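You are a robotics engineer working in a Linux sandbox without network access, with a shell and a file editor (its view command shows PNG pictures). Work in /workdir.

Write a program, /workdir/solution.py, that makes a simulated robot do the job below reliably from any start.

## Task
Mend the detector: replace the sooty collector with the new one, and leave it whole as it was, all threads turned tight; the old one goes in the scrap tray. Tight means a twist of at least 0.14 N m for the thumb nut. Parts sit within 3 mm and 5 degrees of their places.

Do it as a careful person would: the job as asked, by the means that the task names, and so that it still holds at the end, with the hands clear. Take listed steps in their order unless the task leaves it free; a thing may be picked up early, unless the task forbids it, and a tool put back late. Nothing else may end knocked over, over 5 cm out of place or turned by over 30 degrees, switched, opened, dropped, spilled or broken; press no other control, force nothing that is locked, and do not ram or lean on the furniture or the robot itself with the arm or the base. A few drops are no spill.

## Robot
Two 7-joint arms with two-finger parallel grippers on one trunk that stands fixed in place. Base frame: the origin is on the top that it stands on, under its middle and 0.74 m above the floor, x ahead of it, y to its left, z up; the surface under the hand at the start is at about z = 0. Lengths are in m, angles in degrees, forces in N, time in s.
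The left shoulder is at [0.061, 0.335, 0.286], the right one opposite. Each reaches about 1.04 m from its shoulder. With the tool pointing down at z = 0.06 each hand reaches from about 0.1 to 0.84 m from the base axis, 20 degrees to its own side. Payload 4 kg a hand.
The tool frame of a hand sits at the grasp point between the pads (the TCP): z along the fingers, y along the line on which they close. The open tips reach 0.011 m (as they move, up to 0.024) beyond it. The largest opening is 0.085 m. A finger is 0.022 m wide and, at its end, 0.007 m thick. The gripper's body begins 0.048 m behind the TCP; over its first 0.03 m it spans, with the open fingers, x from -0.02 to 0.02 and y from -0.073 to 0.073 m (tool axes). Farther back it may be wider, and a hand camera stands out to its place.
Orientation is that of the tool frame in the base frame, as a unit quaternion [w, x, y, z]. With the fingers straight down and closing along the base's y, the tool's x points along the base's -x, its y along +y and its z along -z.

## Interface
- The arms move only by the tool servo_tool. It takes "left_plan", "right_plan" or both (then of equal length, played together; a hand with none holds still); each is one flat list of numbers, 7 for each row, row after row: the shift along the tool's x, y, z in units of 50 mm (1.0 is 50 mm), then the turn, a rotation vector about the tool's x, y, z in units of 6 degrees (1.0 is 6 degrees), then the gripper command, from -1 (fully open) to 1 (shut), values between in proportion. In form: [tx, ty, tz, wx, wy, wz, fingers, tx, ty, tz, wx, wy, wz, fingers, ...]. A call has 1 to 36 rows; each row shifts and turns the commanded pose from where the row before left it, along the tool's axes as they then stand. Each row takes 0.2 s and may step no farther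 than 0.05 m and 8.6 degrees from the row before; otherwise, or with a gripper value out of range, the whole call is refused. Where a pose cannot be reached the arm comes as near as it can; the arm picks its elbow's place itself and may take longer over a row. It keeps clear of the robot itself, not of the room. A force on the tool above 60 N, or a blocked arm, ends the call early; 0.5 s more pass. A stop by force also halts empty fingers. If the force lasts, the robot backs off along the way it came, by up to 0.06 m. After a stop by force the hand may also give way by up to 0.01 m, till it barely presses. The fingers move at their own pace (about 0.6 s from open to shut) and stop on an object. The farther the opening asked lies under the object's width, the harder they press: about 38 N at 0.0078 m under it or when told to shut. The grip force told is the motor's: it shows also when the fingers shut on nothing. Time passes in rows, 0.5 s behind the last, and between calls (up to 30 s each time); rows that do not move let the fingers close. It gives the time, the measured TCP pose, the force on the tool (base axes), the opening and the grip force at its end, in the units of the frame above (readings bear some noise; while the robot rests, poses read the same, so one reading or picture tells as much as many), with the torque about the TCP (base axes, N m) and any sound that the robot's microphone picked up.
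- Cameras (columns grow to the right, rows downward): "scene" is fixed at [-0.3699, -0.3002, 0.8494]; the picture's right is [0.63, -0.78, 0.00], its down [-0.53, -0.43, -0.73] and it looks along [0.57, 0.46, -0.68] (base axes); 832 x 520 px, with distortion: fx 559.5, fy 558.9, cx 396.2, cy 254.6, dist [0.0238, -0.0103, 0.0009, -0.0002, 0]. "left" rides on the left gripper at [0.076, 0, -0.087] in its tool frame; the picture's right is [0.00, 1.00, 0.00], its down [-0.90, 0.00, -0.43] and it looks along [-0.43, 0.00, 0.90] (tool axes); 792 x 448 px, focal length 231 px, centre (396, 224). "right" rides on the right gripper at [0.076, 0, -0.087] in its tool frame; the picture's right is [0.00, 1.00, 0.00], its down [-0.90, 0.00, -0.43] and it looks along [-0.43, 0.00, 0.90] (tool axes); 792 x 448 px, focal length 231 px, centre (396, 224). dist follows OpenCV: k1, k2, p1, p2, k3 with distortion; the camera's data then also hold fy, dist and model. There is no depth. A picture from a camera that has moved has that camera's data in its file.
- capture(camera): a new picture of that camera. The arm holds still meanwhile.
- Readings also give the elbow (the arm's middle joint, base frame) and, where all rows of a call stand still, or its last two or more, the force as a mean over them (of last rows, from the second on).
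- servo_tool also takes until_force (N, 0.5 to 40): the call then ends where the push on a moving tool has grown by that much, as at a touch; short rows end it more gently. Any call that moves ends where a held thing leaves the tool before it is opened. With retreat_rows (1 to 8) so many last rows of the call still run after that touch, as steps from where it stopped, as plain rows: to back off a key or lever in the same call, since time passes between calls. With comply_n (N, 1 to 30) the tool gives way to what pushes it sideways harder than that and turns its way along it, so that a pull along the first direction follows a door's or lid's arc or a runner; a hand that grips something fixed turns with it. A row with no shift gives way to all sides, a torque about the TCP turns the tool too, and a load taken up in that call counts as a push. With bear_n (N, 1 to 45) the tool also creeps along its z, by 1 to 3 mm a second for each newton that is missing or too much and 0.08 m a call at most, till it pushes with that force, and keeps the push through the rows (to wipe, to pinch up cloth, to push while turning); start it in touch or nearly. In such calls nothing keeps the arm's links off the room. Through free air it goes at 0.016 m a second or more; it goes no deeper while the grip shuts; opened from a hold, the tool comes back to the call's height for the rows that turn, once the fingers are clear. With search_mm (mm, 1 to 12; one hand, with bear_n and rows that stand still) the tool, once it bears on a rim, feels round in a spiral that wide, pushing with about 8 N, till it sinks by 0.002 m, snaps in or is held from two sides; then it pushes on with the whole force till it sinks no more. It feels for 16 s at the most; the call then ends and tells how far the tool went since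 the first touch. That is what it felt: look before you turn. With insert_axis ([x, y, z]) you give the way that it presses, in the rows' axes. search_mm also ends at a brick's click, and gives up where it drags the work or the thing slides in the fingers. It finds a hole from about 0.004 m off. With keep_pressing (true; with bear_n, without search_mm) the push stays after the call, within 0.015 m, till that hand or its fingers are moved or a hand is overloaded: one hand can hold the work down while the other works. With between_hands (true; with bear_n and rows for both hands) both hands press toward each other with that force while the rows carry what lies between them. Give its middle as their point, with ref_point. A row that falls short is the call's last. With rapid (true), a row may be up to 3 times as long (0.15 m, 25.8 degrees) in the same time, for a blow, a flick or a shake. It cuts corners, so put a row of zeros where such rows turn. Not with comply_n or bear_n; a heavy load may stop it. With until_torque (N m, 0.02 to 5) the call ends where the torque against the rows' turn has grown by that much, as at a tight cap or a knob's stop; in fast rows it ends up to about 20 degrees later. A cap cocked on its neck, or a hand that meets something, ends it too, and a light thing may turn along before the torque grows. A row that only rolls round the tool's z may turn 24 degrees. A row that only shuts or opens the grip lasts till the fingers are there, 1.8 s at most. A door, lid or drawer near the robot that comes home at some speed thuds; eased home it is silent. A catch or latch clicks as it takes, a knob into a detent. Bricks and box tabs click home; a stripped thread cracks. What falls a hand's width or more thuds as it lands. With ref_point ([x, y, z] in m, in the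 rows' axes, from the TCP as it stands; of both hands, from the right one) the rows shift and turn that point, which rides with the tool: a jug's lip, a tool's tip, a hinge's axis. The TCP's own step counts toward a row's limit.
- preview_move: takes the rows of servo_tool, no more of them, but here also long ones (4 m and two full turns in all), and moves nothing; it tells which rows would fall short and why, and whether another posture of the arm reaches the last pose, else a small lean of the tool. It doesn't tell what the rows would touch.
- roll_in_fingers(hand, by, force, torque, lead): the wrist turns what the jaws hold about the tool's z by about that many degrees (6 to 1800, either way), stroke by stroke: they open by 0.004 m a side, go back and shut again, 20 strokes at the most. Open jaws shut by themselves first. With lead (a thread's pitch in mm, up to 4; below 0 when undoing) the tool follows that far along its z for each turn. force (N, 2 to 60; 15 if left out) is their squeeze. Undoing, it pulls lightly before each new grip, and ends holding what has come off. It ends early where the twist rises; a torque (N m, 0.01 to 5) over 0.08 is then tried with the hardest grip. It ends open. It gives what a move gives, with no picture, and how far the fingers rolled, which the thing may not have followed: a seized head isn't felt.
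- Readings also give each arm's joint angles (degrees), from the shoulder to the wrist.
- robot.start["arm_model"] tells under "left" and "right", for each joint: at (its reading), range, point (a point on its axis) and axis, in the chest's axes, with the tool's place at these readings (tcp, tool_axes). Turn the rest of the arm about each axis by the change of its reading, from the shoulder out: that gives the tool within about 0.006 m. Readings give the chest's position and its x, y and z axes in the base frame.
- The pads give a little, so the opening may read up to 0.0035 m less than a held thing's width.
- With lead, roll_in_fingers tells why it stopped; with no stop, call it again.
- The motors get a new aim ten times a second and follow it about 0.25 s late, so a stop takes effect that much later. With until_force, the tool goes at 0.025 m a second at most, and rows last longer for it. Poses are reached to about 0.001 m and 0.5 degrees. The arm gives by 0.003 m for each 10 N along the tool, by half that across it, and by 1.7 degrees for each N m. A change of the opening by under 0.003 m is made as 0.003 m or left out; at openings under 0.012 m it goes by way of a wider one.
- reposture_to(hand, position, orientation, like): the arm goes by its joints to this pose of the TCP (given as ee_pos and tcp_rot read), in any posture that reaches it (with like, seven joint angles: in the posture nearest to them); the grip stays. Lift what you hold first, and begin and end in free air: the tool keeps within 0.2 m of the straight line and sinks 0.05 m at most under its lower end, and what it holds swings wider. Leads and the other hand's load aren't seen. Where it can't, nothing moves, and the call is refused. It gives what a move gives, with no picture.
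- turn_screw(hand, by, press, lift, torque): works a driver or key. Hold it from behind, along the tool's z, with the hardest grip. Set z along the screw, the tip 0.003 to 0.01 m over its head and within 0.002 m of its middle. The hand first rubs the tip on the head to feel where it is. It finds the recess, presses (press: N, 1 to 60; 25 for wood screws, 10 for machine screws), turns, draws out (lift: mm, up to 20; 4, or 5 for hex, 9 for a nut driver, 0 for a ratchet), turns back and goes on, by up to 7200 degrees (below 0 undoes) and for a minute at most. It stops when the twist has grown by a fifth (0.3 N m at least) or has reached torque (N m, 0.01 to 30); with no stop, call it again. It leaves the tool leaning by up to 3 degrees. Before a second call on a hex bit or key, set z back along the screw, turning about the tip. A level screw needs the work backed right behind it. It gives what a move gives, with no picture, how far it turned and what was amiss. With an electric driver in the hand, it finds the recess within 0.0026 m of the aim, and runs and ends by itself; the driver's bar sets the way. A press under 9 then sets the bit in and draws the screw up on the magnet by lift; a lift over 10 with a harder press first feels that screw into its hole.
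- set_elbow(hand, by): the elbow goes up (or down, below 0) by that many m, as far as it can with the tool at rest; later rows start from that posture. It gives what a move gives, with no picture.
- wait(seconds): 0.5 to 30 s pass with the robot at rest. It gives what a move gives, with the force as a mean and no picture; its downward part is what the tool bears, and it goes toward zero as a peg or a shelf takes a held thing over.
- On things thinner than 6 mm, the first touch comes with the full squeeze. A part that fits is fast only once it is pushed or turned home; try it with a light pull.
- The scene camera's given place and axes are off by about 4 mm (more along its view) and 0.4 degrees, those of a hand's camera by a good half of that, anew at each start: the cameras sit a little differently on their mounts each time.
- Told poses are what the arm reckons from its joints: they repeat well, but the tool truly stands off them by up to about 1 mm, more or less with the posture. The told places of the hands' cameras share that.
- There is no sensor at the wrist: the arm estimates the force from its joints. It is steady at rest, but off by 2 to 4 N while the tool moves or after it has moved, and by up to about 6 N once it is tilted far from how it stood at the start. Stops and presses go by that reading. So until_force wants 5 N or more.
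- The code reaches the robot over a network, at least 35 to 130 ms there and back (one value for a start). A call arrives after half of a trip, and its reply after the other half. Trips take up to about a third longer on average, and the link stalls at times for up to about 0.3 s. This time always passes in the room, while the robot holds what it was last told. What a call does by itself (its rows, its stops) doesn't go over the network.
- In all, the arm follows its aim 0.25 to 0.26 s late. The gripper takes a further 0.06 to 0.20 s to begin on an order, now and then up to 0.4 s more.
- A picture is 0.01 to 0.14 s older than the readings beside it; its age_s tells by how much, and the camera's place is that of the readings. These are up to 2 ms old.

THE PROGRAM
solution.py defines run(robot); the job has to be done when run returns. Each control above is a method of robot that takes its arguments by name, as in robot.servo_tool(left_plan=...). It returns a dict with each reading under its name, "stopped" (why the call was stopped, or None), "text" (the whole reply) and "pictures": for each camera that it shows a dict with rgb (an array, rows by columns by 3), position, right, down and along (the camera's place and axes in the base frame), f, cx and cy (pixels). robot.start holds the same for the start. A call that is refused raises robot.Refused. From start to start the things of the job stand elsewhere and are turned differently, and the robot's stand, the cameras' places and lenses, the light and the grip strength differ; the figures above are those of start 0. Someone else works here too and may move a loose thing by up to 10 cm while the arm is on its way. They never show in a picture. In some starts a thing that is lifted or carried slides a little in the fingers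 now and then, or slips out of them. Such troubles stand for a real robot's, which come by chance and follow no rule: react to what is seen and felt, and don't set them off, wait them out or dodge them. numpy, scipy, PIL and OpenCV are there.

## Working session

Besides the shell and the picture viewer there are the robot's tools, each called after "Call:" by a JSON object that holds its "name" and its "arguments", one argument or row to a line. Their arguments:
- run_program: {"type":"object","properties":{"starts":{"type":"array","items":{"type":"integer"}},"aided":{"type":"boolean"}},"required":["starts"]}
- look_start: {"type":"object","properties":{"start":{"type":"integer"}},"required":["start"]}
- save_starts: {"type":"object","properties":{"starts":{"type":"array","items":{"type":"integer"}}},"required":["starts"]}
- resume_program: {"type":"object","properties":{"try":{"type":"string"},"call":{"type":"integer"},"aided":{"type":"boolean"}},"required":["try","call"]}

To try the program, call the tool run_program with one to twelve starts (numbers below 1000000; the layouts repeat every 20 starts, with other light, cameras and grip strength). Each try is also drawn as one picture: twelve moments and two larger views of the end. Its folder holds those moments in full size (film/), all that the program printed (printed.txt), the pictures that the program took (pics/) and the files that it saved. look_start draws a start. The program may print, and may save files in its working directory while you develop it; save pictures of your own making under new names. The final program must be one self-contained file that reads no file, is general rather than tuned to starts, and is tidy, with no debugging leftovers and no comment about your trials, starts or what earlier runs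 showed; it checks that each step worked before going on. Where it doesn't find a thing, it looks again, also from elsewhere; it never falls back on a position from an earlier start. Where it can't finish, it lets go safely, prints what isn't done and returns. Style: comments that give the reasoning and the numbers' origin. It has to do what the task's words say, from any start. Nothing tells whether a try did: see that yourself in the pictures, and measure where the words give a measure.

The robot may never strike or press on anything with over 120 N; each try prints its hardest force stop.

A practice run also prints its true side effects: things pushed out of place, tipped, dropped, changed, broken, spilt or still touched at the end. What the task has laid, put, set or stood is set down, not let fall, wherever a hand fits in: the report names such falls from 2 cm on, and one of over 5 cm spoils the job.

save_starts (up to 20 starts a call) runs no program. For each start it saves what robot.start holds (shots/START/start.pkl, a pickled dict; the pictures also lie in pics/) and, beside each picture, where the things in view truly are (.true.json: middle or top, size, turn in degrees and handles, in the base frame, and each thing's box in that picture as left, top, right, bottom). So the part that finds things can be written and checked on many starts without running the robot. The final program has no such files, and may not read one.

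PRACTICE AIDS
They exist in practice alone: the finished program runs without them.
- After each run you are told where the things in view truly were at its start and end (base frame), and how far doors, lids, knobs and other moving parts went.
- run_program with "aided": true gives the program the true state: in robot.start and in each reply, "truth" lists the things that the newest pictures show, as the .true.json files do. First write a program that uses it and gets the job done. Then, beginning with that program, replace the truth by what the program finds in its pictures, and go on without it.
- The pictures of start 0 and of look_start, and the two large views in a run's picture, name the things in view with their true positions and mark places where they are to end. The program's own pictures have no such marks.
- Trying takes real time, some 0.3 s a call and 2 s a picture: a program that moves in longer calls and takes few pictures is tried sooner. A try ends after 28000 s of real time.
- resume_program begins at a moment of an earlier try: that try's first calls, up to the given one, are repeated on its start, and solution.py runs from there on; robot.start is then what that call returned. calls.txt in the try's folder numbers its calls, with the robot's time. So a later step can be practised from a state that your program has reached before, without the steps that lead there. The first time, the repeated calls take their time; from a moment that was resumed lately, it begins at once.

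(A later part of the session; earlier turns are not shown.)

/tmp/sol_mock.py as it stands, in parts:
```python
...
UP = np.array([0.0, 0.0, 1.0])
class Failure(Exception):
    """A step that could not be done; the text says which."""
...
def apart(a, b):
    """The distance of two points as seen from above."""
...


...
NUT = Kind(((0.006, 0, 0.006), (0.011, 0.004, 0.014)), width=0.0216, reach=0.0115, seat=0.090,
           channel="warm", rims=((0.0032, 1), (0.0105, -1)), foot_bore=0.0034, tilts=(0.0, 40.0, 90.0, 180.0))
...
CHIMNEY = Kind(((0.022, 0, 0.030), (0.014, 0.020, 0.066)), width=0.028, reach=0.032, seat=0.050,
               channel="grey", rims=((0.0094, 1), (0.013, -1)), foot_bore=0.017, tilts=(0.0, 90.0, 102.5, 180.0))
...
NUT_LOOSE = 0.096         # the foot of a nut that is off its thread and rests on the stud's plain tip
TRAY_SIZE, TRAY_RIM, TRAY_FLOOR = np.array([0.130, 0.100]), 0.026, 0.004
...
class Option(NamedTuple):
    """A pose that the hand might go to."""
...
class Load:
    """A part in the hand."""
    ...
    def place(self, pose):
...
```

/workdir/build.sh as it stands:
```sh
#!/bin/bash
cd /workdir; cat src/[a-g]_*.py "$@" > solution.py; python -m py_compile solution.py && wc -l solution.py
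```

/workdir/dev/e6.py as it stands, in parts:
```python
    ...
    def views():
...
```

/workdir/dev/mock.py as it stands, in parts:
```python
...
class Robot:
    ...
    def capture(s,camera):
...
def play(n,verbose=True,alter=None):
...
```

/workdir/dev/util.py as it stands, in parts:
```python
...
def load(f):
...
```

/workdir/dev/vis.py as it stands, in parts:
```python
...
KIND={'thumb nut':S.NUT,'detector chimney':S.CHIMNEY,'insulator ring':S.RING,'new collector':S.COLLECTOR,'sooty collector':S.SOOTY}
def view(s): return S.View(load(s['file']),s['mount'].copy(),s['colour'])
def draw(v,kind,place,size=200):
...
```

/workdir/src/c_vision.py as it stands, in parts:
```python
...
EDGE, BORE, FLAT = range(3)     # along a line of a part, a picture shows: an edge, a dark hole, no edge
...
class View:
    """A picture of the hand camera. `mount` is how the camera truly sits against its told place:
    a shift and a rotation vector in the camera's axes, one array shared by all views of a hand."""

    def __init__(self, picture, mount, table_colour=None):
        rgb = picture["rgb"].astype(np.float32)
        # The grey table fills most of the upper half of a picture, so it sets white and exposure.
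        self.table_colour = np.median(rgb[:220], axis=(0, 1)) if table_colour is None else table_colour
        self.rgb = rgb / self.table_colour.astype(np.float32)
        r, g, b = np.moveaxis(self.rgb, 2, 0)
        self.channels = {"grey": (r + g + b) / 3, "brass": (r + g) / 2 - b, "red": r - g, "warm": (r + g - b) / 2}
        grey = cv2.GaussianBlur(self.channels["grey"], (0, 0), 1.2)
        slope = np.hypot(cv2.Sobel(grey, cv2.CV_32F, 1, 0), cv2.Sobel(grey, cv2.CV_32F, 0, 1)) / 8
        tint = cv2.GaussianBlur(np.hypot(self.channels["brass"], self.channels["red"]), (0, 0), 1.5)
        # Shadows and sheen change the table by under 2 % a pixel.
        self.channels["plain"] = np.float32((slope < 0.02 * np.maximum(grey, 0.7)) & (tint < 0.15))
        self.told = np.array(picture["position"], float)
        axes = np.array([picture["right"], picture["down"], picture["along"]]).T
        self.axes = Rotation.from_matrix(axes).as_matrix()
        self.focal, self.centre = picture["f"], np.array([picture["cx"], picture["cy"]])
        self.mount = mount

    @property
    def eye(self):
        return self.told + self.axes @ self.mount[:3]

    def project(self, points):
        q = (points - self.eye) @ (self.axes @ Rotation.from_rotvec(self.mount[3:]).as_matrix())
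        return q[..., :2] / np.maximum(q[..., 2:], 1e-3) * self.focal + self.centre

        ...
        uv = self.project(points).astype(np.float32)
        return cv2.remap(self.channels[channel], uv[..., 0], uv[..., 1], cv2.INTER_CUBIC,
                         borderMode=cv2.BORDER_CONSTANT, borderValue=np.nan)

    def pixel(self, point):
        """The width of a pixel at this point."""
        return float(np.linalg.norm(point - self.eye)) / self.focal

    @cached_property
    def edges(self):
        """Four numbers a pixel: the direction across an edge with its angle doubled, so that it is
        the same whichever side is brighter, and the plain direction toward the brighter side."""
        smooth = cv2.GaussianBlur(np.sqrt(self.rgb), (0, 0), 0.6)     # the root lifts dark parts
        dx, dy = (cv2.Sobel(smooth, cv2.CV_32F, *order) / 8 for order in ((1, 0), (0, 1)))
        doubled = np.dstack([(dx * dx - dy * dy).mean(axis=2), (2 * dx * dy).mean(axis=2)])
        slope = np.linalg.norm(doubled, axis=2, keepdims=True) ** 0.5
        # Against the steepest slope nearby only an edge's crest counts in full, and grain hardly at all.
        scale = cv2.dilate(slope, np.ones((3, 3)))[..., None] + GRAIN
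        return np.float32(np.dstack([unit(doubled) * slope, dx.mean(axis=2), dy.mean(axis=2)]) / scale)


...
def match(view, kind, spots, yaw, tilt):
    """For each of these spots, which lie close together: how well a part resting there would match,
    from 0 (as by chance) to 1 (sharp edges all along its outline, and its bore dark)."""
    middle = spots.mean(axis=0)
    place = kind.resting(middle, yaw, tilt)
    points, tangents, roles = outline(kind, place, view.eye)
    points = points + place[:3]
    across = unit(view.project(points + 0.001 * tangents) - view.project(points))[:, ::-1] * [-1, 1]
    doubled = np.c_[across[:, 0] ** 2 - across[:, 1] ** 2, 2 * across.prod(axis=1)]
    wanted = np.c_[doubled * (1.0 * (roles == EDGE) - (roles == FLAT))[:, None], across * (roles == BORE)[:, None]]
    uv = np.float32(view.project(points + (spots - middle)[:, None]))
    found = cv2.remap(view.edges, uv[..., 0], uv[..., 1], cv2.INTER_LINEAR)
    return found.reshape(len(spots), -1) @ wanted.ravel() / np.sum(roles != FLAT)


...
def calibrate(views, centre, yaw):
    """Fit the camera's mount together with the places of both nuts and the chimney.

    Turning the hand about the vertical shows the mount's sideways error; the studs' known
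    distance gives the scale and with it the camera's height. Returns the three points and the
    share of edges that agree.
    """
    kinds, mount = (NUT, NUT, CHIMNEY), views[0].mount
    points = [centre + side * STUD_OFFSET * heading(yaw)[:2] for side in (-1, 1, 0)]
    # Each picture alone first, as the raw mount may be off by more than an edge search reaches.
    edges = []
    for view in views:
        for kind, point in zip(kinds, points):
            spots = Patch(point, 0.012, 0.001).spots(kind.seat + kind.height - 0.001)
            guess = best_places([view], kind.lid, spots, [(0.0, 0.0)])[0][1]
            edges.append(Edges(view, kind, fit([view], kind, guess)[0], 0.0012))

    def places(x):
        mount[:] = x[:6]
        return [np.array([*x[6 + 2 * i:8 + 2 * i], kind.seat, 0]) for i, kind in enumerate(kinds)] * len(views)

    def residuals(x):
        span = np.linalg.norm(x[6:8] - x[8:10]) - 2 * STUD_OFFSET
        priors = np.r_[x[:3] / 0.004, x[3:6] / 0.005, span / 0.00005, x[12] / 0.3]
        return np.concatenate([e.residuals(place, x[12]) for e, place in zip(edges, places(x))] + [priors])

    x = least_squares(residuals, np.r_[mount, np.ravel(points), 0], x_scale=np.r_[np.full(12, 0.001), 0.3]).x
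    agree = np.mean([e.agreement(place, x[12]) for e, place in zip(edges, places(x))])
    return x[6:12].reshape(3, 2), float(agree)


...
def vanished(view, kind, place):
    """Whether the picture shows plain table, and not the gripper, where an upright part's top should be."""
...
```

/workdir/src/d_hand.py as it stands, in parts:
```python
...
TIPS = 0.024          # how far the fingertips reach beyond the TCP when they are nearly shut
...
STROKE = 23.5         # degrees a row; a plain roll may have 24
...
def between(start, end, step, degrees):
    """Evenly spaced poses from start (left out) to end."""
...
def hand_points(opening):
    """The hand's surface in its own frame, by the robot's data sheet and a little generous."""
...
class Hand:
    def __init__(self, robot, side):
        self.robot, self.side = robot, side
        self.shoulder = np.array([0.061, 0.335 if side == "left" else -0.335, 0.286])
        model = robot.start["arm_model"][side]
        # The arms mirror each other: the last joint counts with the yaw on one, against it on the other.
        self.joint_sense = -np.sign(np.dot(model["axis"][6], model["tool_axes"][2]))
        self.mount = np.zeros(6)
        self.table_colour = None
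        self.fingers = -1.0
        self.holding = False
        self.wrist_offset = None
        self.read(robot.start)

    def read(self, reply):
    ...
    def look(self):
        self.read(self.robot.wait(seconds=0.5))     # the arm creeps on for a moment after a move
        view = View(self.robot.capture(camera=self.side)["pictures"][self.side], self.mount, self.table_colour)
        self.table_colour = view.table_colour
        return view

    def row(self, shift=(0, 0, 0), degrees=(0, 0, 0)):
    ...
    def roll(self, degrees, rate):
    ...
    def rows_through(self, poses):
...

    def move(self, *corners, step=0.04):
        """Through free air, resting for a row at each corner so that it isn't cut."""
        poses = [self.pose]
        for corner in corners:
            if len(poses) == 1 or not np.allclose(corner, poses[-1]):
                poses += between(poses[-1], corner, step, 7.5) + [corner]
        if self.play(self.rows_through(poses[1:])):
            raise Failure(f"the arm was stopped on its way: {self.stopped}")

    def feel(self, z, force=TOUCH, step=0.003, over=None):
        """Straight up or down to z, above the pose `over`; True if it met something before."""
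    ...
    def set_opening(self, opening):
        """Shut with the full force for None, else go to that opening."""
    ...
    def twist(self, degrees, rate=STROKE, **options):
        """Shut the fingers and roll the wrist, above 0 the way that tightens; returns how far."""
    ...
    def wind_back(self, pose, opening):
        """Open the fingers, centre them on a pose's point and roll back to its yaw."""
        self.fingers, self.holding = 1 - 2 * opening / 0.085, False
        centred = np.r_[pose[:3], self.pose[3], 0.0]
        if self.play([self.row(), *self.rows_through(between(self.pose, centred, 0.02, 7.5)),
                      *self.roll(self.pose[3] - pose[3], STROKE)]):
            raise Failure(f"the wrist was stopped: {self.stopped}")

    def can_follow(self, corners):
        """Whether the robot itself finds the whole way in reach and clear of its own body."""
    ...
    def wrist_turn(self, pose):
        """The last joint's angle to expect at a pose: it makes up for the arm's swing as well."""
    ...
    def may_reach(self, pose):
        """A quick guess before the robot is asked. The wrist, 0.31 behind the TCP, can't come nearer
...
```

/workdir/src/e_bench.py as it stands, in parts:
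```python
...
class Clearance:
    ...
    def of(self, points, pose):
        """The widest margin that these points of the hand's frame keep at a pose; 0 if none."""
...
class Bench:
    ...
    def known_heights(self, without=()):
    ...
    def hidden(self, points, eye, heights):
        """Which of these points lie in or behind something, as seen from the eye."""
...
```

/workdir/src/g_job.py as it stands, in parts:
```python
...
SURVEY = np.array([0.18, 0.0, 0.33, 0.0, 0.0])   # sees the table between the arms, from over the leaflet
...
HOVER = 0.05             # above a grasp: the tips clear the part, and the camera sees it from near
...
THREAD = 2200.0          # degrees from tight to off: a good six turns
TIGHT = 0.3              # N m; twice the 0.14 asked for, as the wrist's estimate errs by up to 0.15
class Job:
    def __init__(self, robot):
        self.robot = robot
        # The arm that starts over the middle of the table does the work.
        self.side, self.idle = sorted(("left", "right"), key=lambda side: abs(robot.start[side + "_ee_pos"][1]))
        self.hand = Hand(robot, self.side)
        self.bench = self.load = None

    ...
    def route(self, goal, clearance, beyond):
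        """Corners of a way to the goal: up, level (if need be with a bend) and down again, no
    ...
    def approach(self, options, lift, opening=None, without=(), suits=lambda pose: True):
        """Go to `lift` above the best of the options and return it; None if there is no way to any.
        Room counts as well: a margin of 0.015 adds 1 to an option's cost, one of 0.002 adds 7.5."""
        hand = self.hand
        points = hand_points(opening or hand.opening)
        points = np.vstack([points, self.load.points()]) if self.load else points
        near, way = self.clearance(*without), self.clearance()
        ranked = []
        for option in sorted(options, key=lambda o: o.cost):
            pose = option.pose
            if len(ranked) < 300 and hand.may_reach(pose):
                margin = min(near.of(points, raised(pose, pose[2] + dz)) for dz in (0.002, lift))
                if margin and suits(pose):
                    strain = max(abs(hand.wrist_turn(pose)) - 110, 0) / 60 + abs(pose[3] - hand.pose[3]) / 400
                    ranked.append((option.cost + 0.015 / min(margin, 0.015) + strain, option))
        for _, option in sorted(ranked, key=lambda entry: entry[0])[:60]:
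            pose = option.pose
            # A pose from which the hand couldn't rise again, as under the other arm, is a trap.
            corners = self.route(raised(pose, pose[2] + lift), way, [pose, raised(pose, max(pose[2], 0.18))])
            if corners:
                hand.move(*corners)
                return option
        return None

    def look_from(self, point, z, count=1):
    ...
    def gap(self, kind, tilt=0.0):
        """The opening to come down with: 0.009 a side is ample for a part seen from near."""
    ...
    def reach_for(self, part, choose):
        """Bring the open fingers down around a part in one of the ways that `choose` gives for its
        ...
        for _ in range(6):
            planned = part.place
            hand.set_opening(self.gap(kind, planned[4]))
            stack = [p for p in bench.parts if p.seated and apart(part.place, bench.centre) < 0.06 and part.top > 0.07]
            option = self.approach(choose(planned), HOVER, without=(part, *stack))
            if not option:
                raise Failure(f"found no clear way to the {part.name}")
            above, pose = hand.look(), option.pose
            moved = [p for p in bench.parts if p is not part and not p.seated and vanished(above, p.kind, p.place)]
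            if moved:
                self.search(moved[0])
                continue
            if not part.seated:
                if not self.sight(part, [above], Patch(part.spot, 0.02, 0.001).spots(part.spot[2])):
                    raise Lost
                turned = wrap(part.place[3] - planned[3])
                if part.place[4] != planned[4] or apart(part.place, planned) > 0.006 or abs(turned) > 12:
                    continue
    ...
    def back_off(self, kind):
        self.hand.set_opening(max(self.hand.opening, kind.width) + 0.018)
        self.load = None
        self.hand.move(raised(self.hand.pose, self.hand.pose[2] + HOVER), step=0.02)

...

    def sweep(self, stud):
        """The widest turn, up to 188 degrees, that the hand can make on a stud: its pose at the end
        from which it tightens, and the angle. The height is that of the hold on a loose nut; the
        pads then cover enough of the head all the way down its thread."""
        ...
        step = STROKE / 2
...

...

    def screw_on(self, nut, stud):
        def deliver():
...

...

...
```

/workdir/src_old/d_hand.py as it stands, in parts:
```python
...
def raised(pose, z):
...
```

```bash
cd /workdir && cut -c1-170 runs/023_start19/log.txt | awk 'f||$1==704{f=1;print}' | grep -v "locate\|> take\|twist -\|feel 0.129 -> True\|sweep\|= fit \|preview" | head -70
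```

```text
704 t=1315     = feel 0.026 -> False 26.300 
706 t=1316     = reach_for -> (O(0.0 [0.1776 -0.1482 0.0265 60.1 0.0] t0) True) first thumb nut [0.1776 -0.1482 -0.0000 60.1 0.0] 
708 t=1318     = grip -> None 21.600 [-0.0005 0.0000 0.0263] -0.156 0.000 True 
709 t=1320     = feel 0.043 -> False 42.400 
710 t=1320   > fit_on [0.0617 -0.1853 0.0960] ((0 231.109))
712 t=1328     = approach -> O(0.0 [0.0621 -0.1848 0.1293 231.1 -0.2] t0) 
714 t=1329     = load_has_slid -> True [0.0621 -0.1848 0.1183 231.0 0.2] 
          T thumb[0.062, -0.185, 0.126]y-18.0t0 thumb[0.144, -0.069, 0.007]y-162.0t0 
714 t=1329   < fit_on -> False 
714 t=1329   > park 0.000
716 t=1334     = approach -> O(0.3 [0.1625 -0.1477 0.0263 210.0 -0.2] t0) 
717 t=1336     = feel 0.011 -> True 26.300 
719 t=1338     = set_down [0.1625 -0.1477 0.0263 210.0 -0.2] -> None [0.1621 -0.1476 0.0765 209.8 -0.4] 
721 t=1340     = approach -> O(0.0 [0.1621 -0.1482 0.0265 209.8 0.0] t0) 
723 t=1342     = sight -> True first thumb nut [0.1618 -0.1490 0.0000 209.8 0.0] 
          T thumb[0.162, -0.149, 0.007]y-39.0t0 thumb[0.144, -0.069, 0.007]y-162.0t0 
725 t=1346     = feel 0.027 -> False 27.100 
727 t=1346     = reach_for -> (O(0.0 [0.1618 -0.1490 0.0265 209.8 0.0] t0) True) first thumb nut [0.1619 -0.1489 0.0005 209.8 0.0] 
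729 t=1349     = grip -> None 21.600 [0.0007 0.0000 0.0269] 0.111 0.000 True 
730 t=1350     = feel 0.044 -> False 43.600 
731 t=1350   > fit_on [0.0617 -0.1853 0.0960] ((0 232.945))
733    reply ['heard: thud', 'stopped in row 6 (left hand): the held thing left the tool; the commanded pose is now the measured one']
733 t=1353     ! approach Lost 
733 t=1353   ! fit_on Lost 
733 t=1353   > search first thumb nut
733 t=1353     = leads -> () 
735    reply ['heard: thud']
735 t=1355     = approach -> O(0.0 [0.1409 -0.1770 0.2200 210.0 0.0] t0) 
737 t=1356     = leads -> ([0.0395 -0.2336 0.0110 300.0 90.0] [0.0255 -0.2416 0.0110 300.0 90.0] [-0.0090 -0.2276 0.0000 0.0 0.0] [0.0055 -0.2536 0.0110 300.0 90.0]) cpu3
745 t=1364     = approach -> O(2.1 [0.0430 -0.2396 0.1120 240.0 -30.0] t0) 
747 t=1365     = approach -> None 
747 t=1365     = sight -> False first thumb nut [0.0395 -0.2336 0.0110 300.0 90.0] 
          T thumb[-0.331, -0.69, -0.729]y29.0t90 thumb[0.144, -0.069, 0.007]y-162.0t0 
757 t=1370     = approach -> O(2.1 [0.0290 -0.2476 0.1120 240.0 -30.0] t0) 
759 t=1371     = approach -> None 
759 t=1371     = sight -> True first thumb nut [0.0341 -0.2411 0.0110 150.0 90.0] 
          T thumb[-0.331, -0.69, -0.729]y29.0t90 thumb[0.144, -0.069, 0.007]y-162.0t0 
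760 t=1373     = approach -> None 
760 t=1373     ! reach_for Failure found no clear way to the first thumb nut
760 t=1373   ! take Failure found no clear way to the first thumb nut
760 t=1373 ! carry Failure found no clear way to the first thumb nut
760 t=1373 > withdraw
762    reply ['left hand out of reach, approached as far as the arm can: row 4 (row 4: the arm would meet the other arm; short by 0.02 m and 0.0 degrees)']
762 t=1378   = feel 0.250 -> False 171.500 
END T new c[0.062, -0.135, 0.07]y59.0t0 detec[0.062, -0.135, 0.083]y90.0t0 clamp[0.061, -0.136, 0.085]y90.0t0 thumb[-0.331, -0.69, -0.729]y29.0t90 thumb[0.144, -0.069, 0.
```

```bash
cd /workdir && python - <<'EOF'
def edit(p,*pairs):
    s=open(p).read()
    for a,b in pairs:
        assert s.count(a)==1,(p,a,s.count(a))
        s=s.replace(a,b)
    open(p,'w').write(s)
edit('src/c_vision.py',
('''    """A picture of the hand camera. `mount` is how the camera truly sits against its told place:
    a shift and a rotation vector in the camera's axes, one array shared by all views of a hand."""

    def __init__(self, picture, mount, table_colour=None):
''','''    """A picture of the hand camera, taken with the TCP at `tcp`. `mount`, one array shared by all
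    views, is how the camera truly sits against its told place: a shift and a rotation vector in the
    camera's axes, and a level shift in the base's."""

    def __init__(self, picture, tcp, mount, table_colour=None):
'''),
('''        self.mount = mount

''','''        self.tcp, self.mount = tcp, mount

'''),
("        return self.told + self.axes @ self.mount[:3]\n","        return self.told + self.axes @ self.mount[:3] + [*self.mount[6:], 0.0]\n"),
("Rotation.from_rotvec(self.mount[3:])","Rotation.from_rotvec(self.mount[3:6])"),
('''    kinds, mount = (NUT, NUT, CHIMNEY), views[0].mount
''','''    kinds, mount = (NUT, NUT, CHIMNEY), views[0].mount
    # The camera rides on the hand, so what doesn't turn of its told distance from the TCP is an error.
    terms = np.vstack([np.c_[view.axes, -np.eye(3, 2)] for view in views])
    mount[6:] = np.linalg.lstsq(terms, np.ravel([view.told - view.tcp for view in views]), rcond=None)[0][3:]
'''),
("        mount[:] = x[:6]\n","        mount[:6] = x[:6]\n"),
("np.r_[mount, np.ravel(points), 0]","np.r_[mount[:6], np.ravel(points), 0]"),
('''    return found.reshape(len(spots), -1) @ wanted.ravel() / np.sum(roles != FLAT)
''','''    scores = found.reshape(len(spots), -1) @ wanted.ravel() / np.sum(roles != FLAT)
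    if kind.channel == "warm":      # brass: at least half of its lines have to run through yellow
        scores *= np.minimum(2 * cv2.remap(view.yellow, uv[..., 0], uv[..., 1], cv2.INTER_LINEAR).mean(axis=1), 1)
    return scores
'''),
('''    @cached_property
    def edges(self):''','''    @cached_property
    def yellow(self):
        """1 on and right beside brass, whose tint is over a quarter of the table's brightness even in shade."""
        return cv2.dilate(np.float32(self.channels["brass"] > 0.25), np.ones((3, 3)))

    @cached_property
    def edges(self):'''))
edit('src/d_hand.py',
("self.mount = np.zeros(6)","self.mount = np.zeros(8)"),
('''        view = View(self.robot.capture(camera=self.side)["pictures"][self.side], self.mount, self.table_colour)
''','''        picture = self.robot.capture(camera=self.side)["pictures"][self.side]
        view = View(picture, self.pose[:3], self.mount, self.table_colour)
'''),
('''    def move(self, *corners, step=0.04):
        """Through free air, resting for a row at each corner so that it isn't cut."""
        poses = [self.pose]
''','''    def move(self, *corners):
        """Through free air, resting for a row at each corner so that it isn't cut. A load goes at
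        0.1 m a second, so that it would fall on the spot rather than roll away."""
        poses, step = [self.pose], 0.02 if self.holding else 0.04
'''),
('''        """Open the fingers, centre them on a pose's point and roll back to its yaw."""
        self.fingers, self.holding = 1 - 2 * opening / 0.085, False
        centred = np.r_[pose[:3], self.pose[3], 0.0]
        if self.play([self.row(), *self.rows_through(between(self.pose, centred, 0.02, 7.5)),
                      *self.roll(self.pose[3] - pose[3], STROKE)]):
''','''        """Open the fingers, centre them on a pose's point and roll back to its yaw."""
        self.set_opening(opening)       # by itself, as the pose read while gripping is a strained one
        centred = np.r_[pose[:3], self.pose[3], 0.0]
        if self.play(self.rows_through(between(self.pose, centred, 0.02, 7.5))
                     + self.roll(self.pose[3] - pose[3], STROKE)):
'''))
s=open('src/g_job.py').read()
old=s[s.index("    def sweep(self, stud)"):s.index("    def screw_on(self")]
new='''    def nut_height(self, turned):
        """The TCP's height for the deepest hold on a nut that is so many degrees off tight."""
        return np.interp(turned, (0, THREAD), (NUT.seat, NUT_LOOSE)) + NUT.height - NUT.reach + TIPS

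    def sweep(self, stud):
        """The widest turn, up to 188 degrees, that the hand can make on a stud: its pose on a tight
        nut at the end from which it tightens, and the angle."""
        hand, points = self.hand, hand_points(self.gap(NUT))
        clearance = self.clearance(*[p for p in self.bench.parts if p.seated])
        pose = np.array([*stud[:2], self.nut_height(0), hand.pose[3], 0.0])
        step = STROKE / 2
        poses = [np.r_[pose[:3], pose[3] - hand.wrist_turn(pose) - step * i, 0] for i in range(-13, 14)]
        free = [hand.may_reach(p) and clearance.of(points, p) >= 0.004 for p in poses]
        for count in (16, 12, 8, 6, 4, 2):
            for first in sorted(range(len(poses) - count), key=lambda i: abs(i + count / 2 - 13)):
                start, end = poses[first], poses[first + count]
                way = [raised(hand.pose, 0.25), raised(start, 0.25), start, end, raised(end, 0.25)]
                if all(free[first:first + count + 1]) and hand.can_follow(way):
                    return start, step * count
        raise Failure("there is no room to turn a thumb nut")

    def unscrew(self, nut):
        """Turn a nut off its stud. A light pull before each new grip tells when it is free, so a
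        loose nut is never let go; ends holding it."""
        hand = self.hand
        pose, angle = self.sweep(nut.place)
        pose[3] -= angle
        self.reach_for(nut, lambda _: [Option(0.0, pose)])
        for turned in np.arange(angle, 2 * THREAD, angle):
            hand.twist(-angle)
            if hand.stopped:
                raise Failure(f"the {nut.name} would not turn: {hand.stopped}")
            # A nut that still holds may only make the arm give, by 0.003 for 10 N, without a stop.
            if not hand.feel(pose[2] + 0.006, force=8) and hand.pose[2] > pose[2] + 0.0035:
                self.load = Load(nut, np.array([0, 0, pose[2] - NUT_LOOSE]), 0.0, 0.0)
                return
            pose[2] = self.nut_height(turned + angle)
            hand.wind_back(pose, NUT.width + 0.009)
        raise Failure(f"the {nut.name} does not come off")

    def tighten(self, pose, angle):
        """Turn the nut between the fingers till it is tight; returns how far, None if it never is.
        Side loads can feign a rise of the twist, so it has to come early in two slow strokes running."""
        hand, turned, firm, slow = self.hand, 0.0, 0, False
        while firm < 2 and turned < 1.6 * THREAD:
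            stroke = hand.twist(*((min(angle, 80), 5) if slow else (angle,)), until_torque=TIGHT)
            turned += max(stroke, 5)
            firm = firm + 1 if slow and hand.stopped and stroke < 35 else 0
            slow = bool(hand.stopped)
            hand.wind_back(pose, NUT.width + 0.009)
        self.back_off(NUT)
        return turned if firm == 2 else None

'''
edit('src/g_job.py',(old,new),
("self.hand.pose[2] + HOVER), step=0.02)","self.hand.pose[2] + HOVER))"),
('''            moved = [p for p in bench.parts if p is not part and not p.seated and vanished(above, p.kind, p.place)]
''','''            moved = [p for p in bench.parts if p is not part and bench.misses(p, above)]
'''),
('''                hand.move(*corners)
                return option
        return None
''','''                self.came_from = hand.pose
                hand.move(*corners)
                return option
        return self.approach(options, lift, opening, without, suits) if self.leave_corner() else None

    def leave_corner(self):
        """If the hand can't rise where it is, go back to where it came from; True if it did."""
        hand, back, self.came_from = self.hand, self.came_from, None
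        if back is None or hand.can_follow([raised(hand.pose, SURVEY[2])]):
            return False
        corners = self.route(raised(back, hand.pose[2]), self.clearance(), [])
        if corners:
            hand.move(*corners[:-1])
        return bool(corners)
'''),
("self.bench = self.load = None","self.bench = self.load = self.came_from = None"))
s=open('src/e_bench.py').read()
s+='''
    def misses(self, part, view):
        """Whether a picture shows bare table where a part was left standing on it."""
        if part.seated or part.place[4] or part.place[2] > TRAY_FLOOR / 2 or apart(part.place, view.eye) > 0.25:
            return False
        top = raised(part.place[:3], part.top)
        return not self.hidden(top, view.eye, self.known_heights((part,))) and vanished(view, part.kind, part.place)
'''
open('src/e_bench.py','w').write(s)
edit('dev/vis.py',("S.View(load(s['file']),s['mount'].copy(),s['colour'])","S.View(load(s['file']),s['pose'][:3],np.r_[s['mount'],0,0][:8],s['colour'])"))
EOF
./build.sh dev/shim.py; timeout 300 python dev/mock.py 3 2>&1 | tail -5 | cut -c1-200
```

```text
1579 solution.py
3 FAIL taking off the first nut found no place to set down the first thumb nut
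```

```bash
cd /workdir && python - <<'EOF'
p='src/g_job.py'; s=open(p).read()
a="self.load = Load(nut, np.array([0, 0, pose[2] - NUT_LOOSE]), 0.0, 0.0)"
assert a in s
s=s.replace(a,"self.load = Load(nut, max(pose[2] - NUT_LOOSE, TIPS) * UP, 0.0, 0.0)")
open(p,'w').write(s)
EOF
./build.sh dev/shim.py; timeout 300 python dev/mock.py 3 2>&1 | tail -5 | cut -c1-200
```

```text
1579 solution.py
3 OK sim 305s previews 41 bad 2 cpu 45 [('first t', 0.23, 0.27), ('second ', 0.05, 0.16), ('clamp p', 0.16, -0.04), ('chimney', 0.27, -0.12), ('insulat', 0.18, 0.33), ('sooty c', 0.12, -0.16)]
```

Call:
{"name": "run_program", "arguments": {
  "starts": [2,10,15,19],
  "aided": true
}}

```text
start 2: the program ran to its end; ended at 909 s after 488 calls; force stops 0; side effects: none; picture: runs/024_start2/film.png
truly, at the start (base frame, m): new collector middle [0.182, -0.018, 0.022], turned 170.0 degrees; detector chimney middle [0.138, 0.135, 0.083], turned -90.0 degrees; clamp plate middle [0.138, 0.135, 0.085], turned -90.0 degrees; thumb nut middle [0.138, 0.185, 0.097], turned -90.0 degrees; thumb nut middle [0.138, 0.085, 0.097], turned -90.0 degrees; scrap tray top [0.118, -0.165, 0.004], turned -90.0 degrees; leaflet middle [0.337, 0.163, 0.133], turned -86.0 degrees
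truly, at the end (base frame, m): detector chimney middle [0.138, 0.135, 0.083], turned -90.0 degrees; clamp plate middle [0.139, 0.136, 0.085], turned -90.0 degrees; thumb nut middle [0.138, 0.185, 0.097], turned 88.0 degrees; thumb nut middle [0.138, 0.085, 0.096], turned -125.0 degrees; sooty collector middle [0.121, -0.139, 0.026], turned -31.0 degrees; scrap tray top [0.118, -0.165, 0.004], turned -90.0 degrees; scrap tray middle [0.118, -0.165, 0.013], turned -90.0 degrees; leaflet middle [0.337, 0.163, 0.133], turned -86.0 degrees
The collector is replaced, both nuts are tight and the old collector is in the tray.

start 10: the program ran to its end; ended at 958 s after 597 calls; force stops 0; side effects: none; picture: runs/024_start10/film.png
truly, at the start (base frame, m): new collector middle [0.045, -0.105, 0.022], turned 128.0 degrees; detector chimney middle [0.138, 0.185, 0.083], turned -90.0 degrees; clamp plate middle [0.138, 0.185, 0.085], turned -90.0 degrees; thumb nut middle [0.138, 0.235, 0.097], turned -90.0 degrees; thumb nut middle [0.138, 0.135, 0.097], turned -90.0 degrees; scrap tray top [0.181, -0.021, 0.004], turned -95.0 degrees; leaflet middle [0.42, 0.073, 0.133], turned -87.0 degrees; scrap tray middle [0.181, -0.021, 0.013], turned -95.0 degrees
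truly, at the end (base frame, m): insulator ring middle [0.138, 0.185, 0.049], turned -90.0 degrees; new collector middle [0.097, 0.075, 0.022], turned 131.0 degrees; insulator ring middle [0.21, 0.316, 0.007], turned 120.0 degrees; detector chimney middle [0.259, 0.172, 0.033], turned -150.0 degrees; clamp plate middle [0.034, 0.156, 0.005], turned -90.0 degrees; thumb nut middle [0.259, 0.093, 0.007], turned -132.0 degrees; thumb nut middle [0.243, 0.268, 0.007], turned -10.0 degrees; sooty collector middle [0.181, -0.024, 0.026], turned -89.0 degrees; scrap tray top [0.181, -0.021, 0.004], turned -95.0 degrees; scrap tray middle [0.181, -0.021, 0.013], turned -95.0 degrees; leaflet middle [0.42, 0.073, 0.133], turned -87.0 degrees
Stopped while fitting the new collector: could not keep hold of the new collector.
Not done: fitting the new collector; fitting the insulator ring; fitting the chimney; fitting the clamp plate; screwing on the first nut; screwing on the second nut; tightening the first nut again; checking the scrap tray.

start 15: the program ran to its end; ended at 1210 s after 724 calls; force stops 0; side effects: none; picture: runs/024_start15/film.png
truly, at the start (base frame, m): new collector middle [0.162, 0.089, 0.022], turned 103.0 degrees; detector chimney middle [0.038, 0.135, 0.083], turned -90.0 degrees; clamp plate middle [0.038, 0.135, 0.085], turned -90.0 degrees; thumb nut middle [0.038, 0.185, 0.097], turned -90.0 degrees; thumb nut middle [0.038, 0.085, 0.097], turned -90.0 degrees; scrap tray top [0.018, -0.165, 0.004], turned -90.0 degrees; leaflet middle [0.346, 0.171, 0.133], turned -107.0 degrees
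truly, at the end (base frame, m): detector chimney middle [0.038, 0.135, 0.083], turned -91.0 degrees; clamp plate middle [0.039, 0.136, 0.085], turned 90.0 degrees; thumb nut middle [0.038, 0.185, 0.097], turned 171.0 degrees; thumb nut middle [0.038, 0.085, 0.096], turned 144.0 degrees; sooty collector middle [0.007, -0.137, 0.026], turned -90.0 degrees; scrap tray top [0.018, -0.165, 0.004], turned -90.0 degrees; scrap tray middle [0.018, -0.165, 0.013], turned -90.0 degrees
The collector is replaced, both nuts are tight and the old collector is in the tray.

start 19: the program ran to its end; ended at 1267 s after 702 calls; force stops 0; side effects: none; picture: runs/024_start19/film.png
truly, at the start (base frame, m): new collector middle [0.148, 0.03, 0.022], turned 59.0 degrees; detector chimney middle [0.062, -0.135, 0.083], turned 90.0 degrees; clamp plate middle [0.062, -0.135, 0.085], turned 90.0 degrees; thumb nut middle [0.062, -0.185, 0.097], turned 90.0 degrees; thumb nut middle [0.062, -0.085, 0.097], turned 90.0 degrees; sooty collector middle [0.062, -0.135, 0.07], turned 90.0 degrees; scrap tray top [0.082, 0.165, 0.004], turned 90.0 degrees
truly, at the end (base frame, m): new collector middle [0.062, -0.135, 0.07], turned 59.0 degrees; detector chimney middle [0.062, -0.135, 0.083], turned 90.0 degrees; clamp plate middle [0.062, -0.136, 0.085], turned 91.0 degrees; thumb nut middle [0.062, -0.185, 0.096], turned 14.0 degrees; thumb nut middle [0.062, -0.085, 0.101], turned -163.0 degrees; sooty collector middle [0.081, 0.162, 0.026], turned 120.0 degrees; scrap tray top [0.082, 0.165, 0.004], turned 90.0 degrees; leaflet middle [-0.239, -0.089, 0.133], turned 93.0 degrees; scrap tray middle [0.082, 0.165, 0.013], turned 90.0 degrees
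Stopped while screwing on the second nut: the wrist was stopped: stopped in row 10 (left hand): the arm was blocked (hand on something outside); the commanded pose is now the measured one.
Not done: screwing on the second nut; tightening the first nut again; checking the scrap tray.
```

```bash
cd /workdir && cat > dev/lg.sh <<'EOF'
#!/bin/bash
# lg.sh run from-pattern [n]
sed -n "/$2/,\$p" /workdir/runs/$1/log.txt | grep -v "= locate -> list\|> take\|twist -\|feel 0.1.. -> True 1[12]\|> sweep\|preview\|reply.*torque grew" | sed 's/stopped in row \([0-9]*\).*pose is n/STOP/' | cut -c1-${W:-165} | head -${3:-60}
EOF
chmod +x dev/lg.sh; dev/lg.sh 024_start10 "STEP fitting the new" 48; echo; dev/lg.sh 024_start19 "STEP screwing on the second" 70
```

```text
370 t=602 STEP fitting the new collector
          T new c[0.045, -0.105, 0.022]y128.0t0 detec[0.259, 0.172, 0.033]y-150.0t0 clamp[0.034, 0.156, 0.005]y-90.0t0 thumb[0.259, 0.093, 0.007]y-132.0t0 thumb[0.24
370 t=602 > carry new collector f
373 t=610     = approach -> O(4.3 [0.0462 -0.1039 0.0400 75.0 6.0] t0) 
375 t=611     = locate -> ((0.668 [0.0449 -0.1050 0.0000 0.0 0.0])) 
375 t=611     = fit -> ([0.0453 -0.1046 0.0000 0.0 0.0] 1.000) 
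375 t=611     = sight -> True new collector [0.0453 -0.1046 0.0000 0.0 0.0] 
          T new c[0.045, -0.105, 0.022]y128.0t0 
377 t=615     = feel 0.040 -> False 39.800 
379 t=616     = fit -> ([0.0454 -0.1044 -0.0007 0.0 0.0] 0.958) 
379 t=616     = reach_for -> (O(4.3 [0.0456 -0.1035 0.0400 75.0 6.0] t0) True) new collector [0.0454 -0.1044 -0.0007 0.0 0.0] 
381 t=618     = grip -> None 16.000 [-0.0039 0.0000 0.0402] 6.052 0.000 False 
382 t=620     = feel 0.074 -> False 74.700 
382 t=620   > fit_on [0.1380 0.1848 0.0480] list49
382 t=620   < fit_on -> False 
382 t=620   > park 0.000
384 t=635     = approach -> O(1.1 [0.0980 0.0603 0.0404 90.0 6.1] t0) cpu7
385 t=638     = feel 0.025 -> True 39.800 
387 t=640     = set_down [0.0980 0.0603 0.0404 90.0 6.1] -> None [0.0985 0.0600 0.0904 90.2 6.1] 
390 t=649     = approach -> O(0.7 [0.0985 0.0596 0.0390 -104.8 0.0] t0) 
392 t=650     = locate -> ((0.439 [0.0985 0.0596 0.0000 0.0 0.0])) 
392 t=650     = fit -> ([0.0988 0.0606 0.0000 15.2 0.0] 0.403) 
392 t=650     = sight -> True new collector [0.0988 0.0606 0.0000 15.2 0.0] 
          T new c[0.098, 0.059, 0.022]y143.0t0 
394 t=655     = feel 0.039 -> False 38.900 
396 t=656     = fit -> ([0.0988 0.0607 0.0002 15.2 0.0] 0.360) 
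396 t=656     = reach_for -> (O(0.7 [0.0988 0.0606 0.0390 -104.8 0.0] t0) True) new collector [0.0988 0.0607 0.0002 15.2 0.0] 
398 t=658     = grip -> None 15.600 [-0.0000 0.0000 0.0389] -0.161 0.000 True 
399 t=661     = feel 0.073 -> False 73.600 
399 t=661   > fit_on [0.1380 0.1848 0.0480] list49
401 t=667     = approach -> O(0.0 [0.1380 0.1849 0.0989 -120.0 -0.2] t0) 
403 t=668     = fit -> ([0.1365 0.1832 0.0931 -0.3 0.0] 0.635) 
403 t=668     = load_has_slid -> True [0.1378 0.1847 0.0931 -0.3 0.2] 
          T new c[0.137, 0.183, 0.115]y128.0t0 
403 t=668   < fit_on -> False 
403 t=668   > park 0.000
405 t=674     = approach -> O(1.1 [0.0981 0.0761 0.0389 -120.0 -0.2] t0) 
406 t=676     = feel 0.024 -> True 39.400 
408 t=679     = set_down [0.0981 0.0761 0.0389 -120.0 -0.2] -> None [0.0981 0.0758 0.0896 -120.3 -0.1] 
411 t=682     = approach -> O(0.7 [0.0985 0.0760 0.0390 -120.3 0.0] t0) 
413 t=683     = locate -> ((0.452 [0.0985 0.0750 0.0000 0.0 0.0])) 
413 t=683     = fit -> ([0.0983 0.0761 0.0000 -0.3 0.0] 0.391) 
413 t=683     = sight -> True new collector [0.0983 0.0761 0.0000 -0.3 0.0] 
          T new c[0.098, 0.075, 0.022]y128.0t0 
415 t=688     = feel 0.039 -> False 38.700 
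417 t=689     = fit -> ([0.0985 0.0762 0.0005 -0.3 0.0] 0.348) 
417 t=689     = reach_for -> (O(0.7 [0.0983 0.0761 0.0390 -120.3 0.0] t0) False) new collector [0.0983 0.0761 0.0000 -0.3 0.0] 
419 t=691     = grip -> None 15.600 [0.0003 0.0000 0.0387] -0.127 0.000 False 

440 t=774 STEP screwing on the second nut
          T new c[0.062, -0.135, 0.07]y59.0t0 detec[0.062, -0.136, 0.083]y90.0t0 clamp[0.062, -0.136, 0.085]y90.0t1 thumb[0.062, -0.185, 0.096]y10.0t0 thumb[0.147, -
440 t=774 > carry second thumb nut f
443 t=781     = approach -> O(0.0 [0.1461 -0.0524 0.0265 179.8 0.0] t0) 
445 t=782     = locate -> ((0.621 [0.1471 -0.0524 0.0000 0.0 0.0])) 
445 t=782     = fit -> ([0.1469 -0.0521 0.0000 179.8 0.0] 0.958) 
445 t=782     = sight -> True second thumb nut [0.1469 -0.0521 0.0000 179.8 0.0] 
          T thumb[0.062, -0.185, 0.096]y10.0t0 thumb[0.147, -0.053, 0.007]y168.0t0 
447 t=786     = feel 0.027 -> False 25.800 
449 t=787     = fit -> ([0.1471 -0.0523 0.0006 179.8 0.0] 0.941) 
449 t=787     = reach_for -> (O(0.0 [0.1469 -0.0521 0.0265 179.8 0.0] t0) True) second thumb nut [0.1471 -0.0523 0.0006 179.8 0.0] 
451 t=789     = grip -> None 21.600 [-0.0003 0.0000 0.0255] 0.344 0.000 True 
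452 t=791     = feel 0.043 -> False 42.800 
453 t=791   < sweep -> ([0.0621 -0.0849 0.1165 197.3 0.0] 188.000) 
453 t=791   > fit_on [0.0621 -0.0849 0.0960] ((0 197.284))
455 t=795     = approach -> O(0.0 [0.0623 -0.0849 0.1285 197.3 0.3] t0) 
457 t=796     = fit -> ([0.0623 -0.0847 0.1185 197.4 0.0] 0.844) 
457 t=796     = load_has_slid -> False [0.0622 -0.0848 0.1185 197.4 -0.4] 
          T thumb[0.062, -0.185, 0.096]y10.0t0 thumb[0.062, -0.085, 0.125]y-175.0t2 
460 t=800     = feel 0.117 7.000 -> True 121.700 
462 t=801     = fit -> ([0.0620 -0.0848 0.0962 197.5 0.0] 0.842) 
462 t=801     = load_has_slid -> False [0.0622 -0.0848 0.0962 197.5 0.1] 
          T thumb[0.062, -0.185, 0.096]y10.0t0 thumb[0.062, -0.085, 0.103]y-175.0t0 
462 t=801   < fit_on -> True 
462 t=801   > tighten [0.0621 -0.0849 0.1165 197.3 0.0] 188.000
463 t=804     = twist 188.000 -> 188.431  21.200 (-0.210 0.040 0.030) 
466 t=813     = twist 188.000 -> 188.885  21.600 (-0.190 0.010 -0.090) 
469 t=822     = twist 188.000 -> 188.662  22.100 (-0.020 -0.040 -0.070) 
472 t=830     = twist 188.000 -> 188.769  21.600 (-0.020 0.120 -0.040) 
475 t=839     = twist 188.000 -> 188.768  21.200 (0.010 -0.010 0.020) 
478 t=846     = twist 188.000 -> 53.356 STOP 19.600 (-0.160 0.090 0.000) 
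481 t=854     = twist 80 5 -> 80.520  21.600 (-0.260 0.080 -0.160) 
484 t=860     = twist 188.000 -> 188.430  21.200 (-0.340 0.000 -0.010) 
487 t=868     = twist 188.000 -> 188.077  21.600 (-0.150 0.130 -0.010) 
490 t=876     = twist 188.000 -> 188.672  22.100 (-0.270 -0.010 -0.050) 
493 t=885     = twist 188.000 -> 188.662  21.600 (-0.100 0.260 0.040) 
496 t=894     = twist 188.000 -> 188.201  21.200 (-0.080 0.260 0.010) 
499 t=902     = twist 188.000 -> 189.005  21.200 (-0.230 0.530 -0.050) 
502 t=911     ! twist Lost 
502 t=911   ! tighten Lost 
502 t=911   > search second thumb nut
502 t=911     = leads -> () 
504 t=914     = approach -> O(0.0 [0.0621 -0.0849 0.1730 0.0 0.0] t0) 
508 t=920     = approach -> O(0.0 [0.0621 -0.0849 0.1730 90.0 0.0] t0) 
510 t=921     = locate -> ((0.679 [0.0621 -0.0849 0.0900 0.0 0.0])) 
510 t=921     = fit -> ([0.0622 -0.0848 0.0900 0.0 0.0] 0.893) 
510 t=921     = sight -> True second thumb nut [0.0622 -0.0848 0.0900 0.0 0.0] 
          T thumb[0.062, -0.185, 0.096]y13.0t0 thumb[0.062, -0.085, 0.097]y-36.0t0 
510 t=921     > unscrew second thumb nut
511 t=921       < sweep -> ([0.0621 -0.0849 0.1165 189.8 0.0] 188.000) 
514 t=928       = approach -> O(0.0 [0.0621 -0.0849 0.1165 1.8 0.0] t0) 
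518 t=932       = feel 0.116 -> False 117.000 
518 t=932       = reach_for -> (O(0.0 [0.0621 -0.0849 0.1165 1.8 0.0] t0) False) second thumb nut [0.0621 -0.0849 0.0900 89.8 0.0] 
560 t=1026       = feel 0.128 -> False 128.100 
561 t=1028     = feel 0.145 -> False 144.100 
562 t=1028   < sweep -> ([0.0621 -0.0849 0.1165 221.0 0.0] 188.000) 
562 t=1028   > fit_on [0.0621 -0.0849 0.0960] ((0 221.019))
562 t=1028   < fit_on -> False 
562 t=1028   > park 0.000
564    reply ['heard: thud', 'STOPow the measured one']
564 t=1032     ! approach Lost 
564 t=1032   ! park Lost 
564 t=1032   > search second thumb nut
564 t=1032     = leads -> () 
566 t=1034     = approach -> O(0.0 [0.1613 -0.1327 0.2200 180.0 0.0] t0) 
568 t=1035     = leads -> ([0.1460 -0.1466 0.0000 0.0 0.0]) 
570 t=1041     = approach -> O(0.0 [0.1460 -0.1466 0.0740 180.0 0.0] t0) 
574 t=1048     = approach -> O(0.0 [0.1460 -0.1466 0.0740 30.0 0.0] t0) 
576 t=1050     = locate -> ((0.514 [0.1450 -0.1486 0.0140 0.0 180.0])) 
576 t=1050     = sight -> True second thumb nut [0.1450 -0.1486 0.0140 0.0 180.0] 
```

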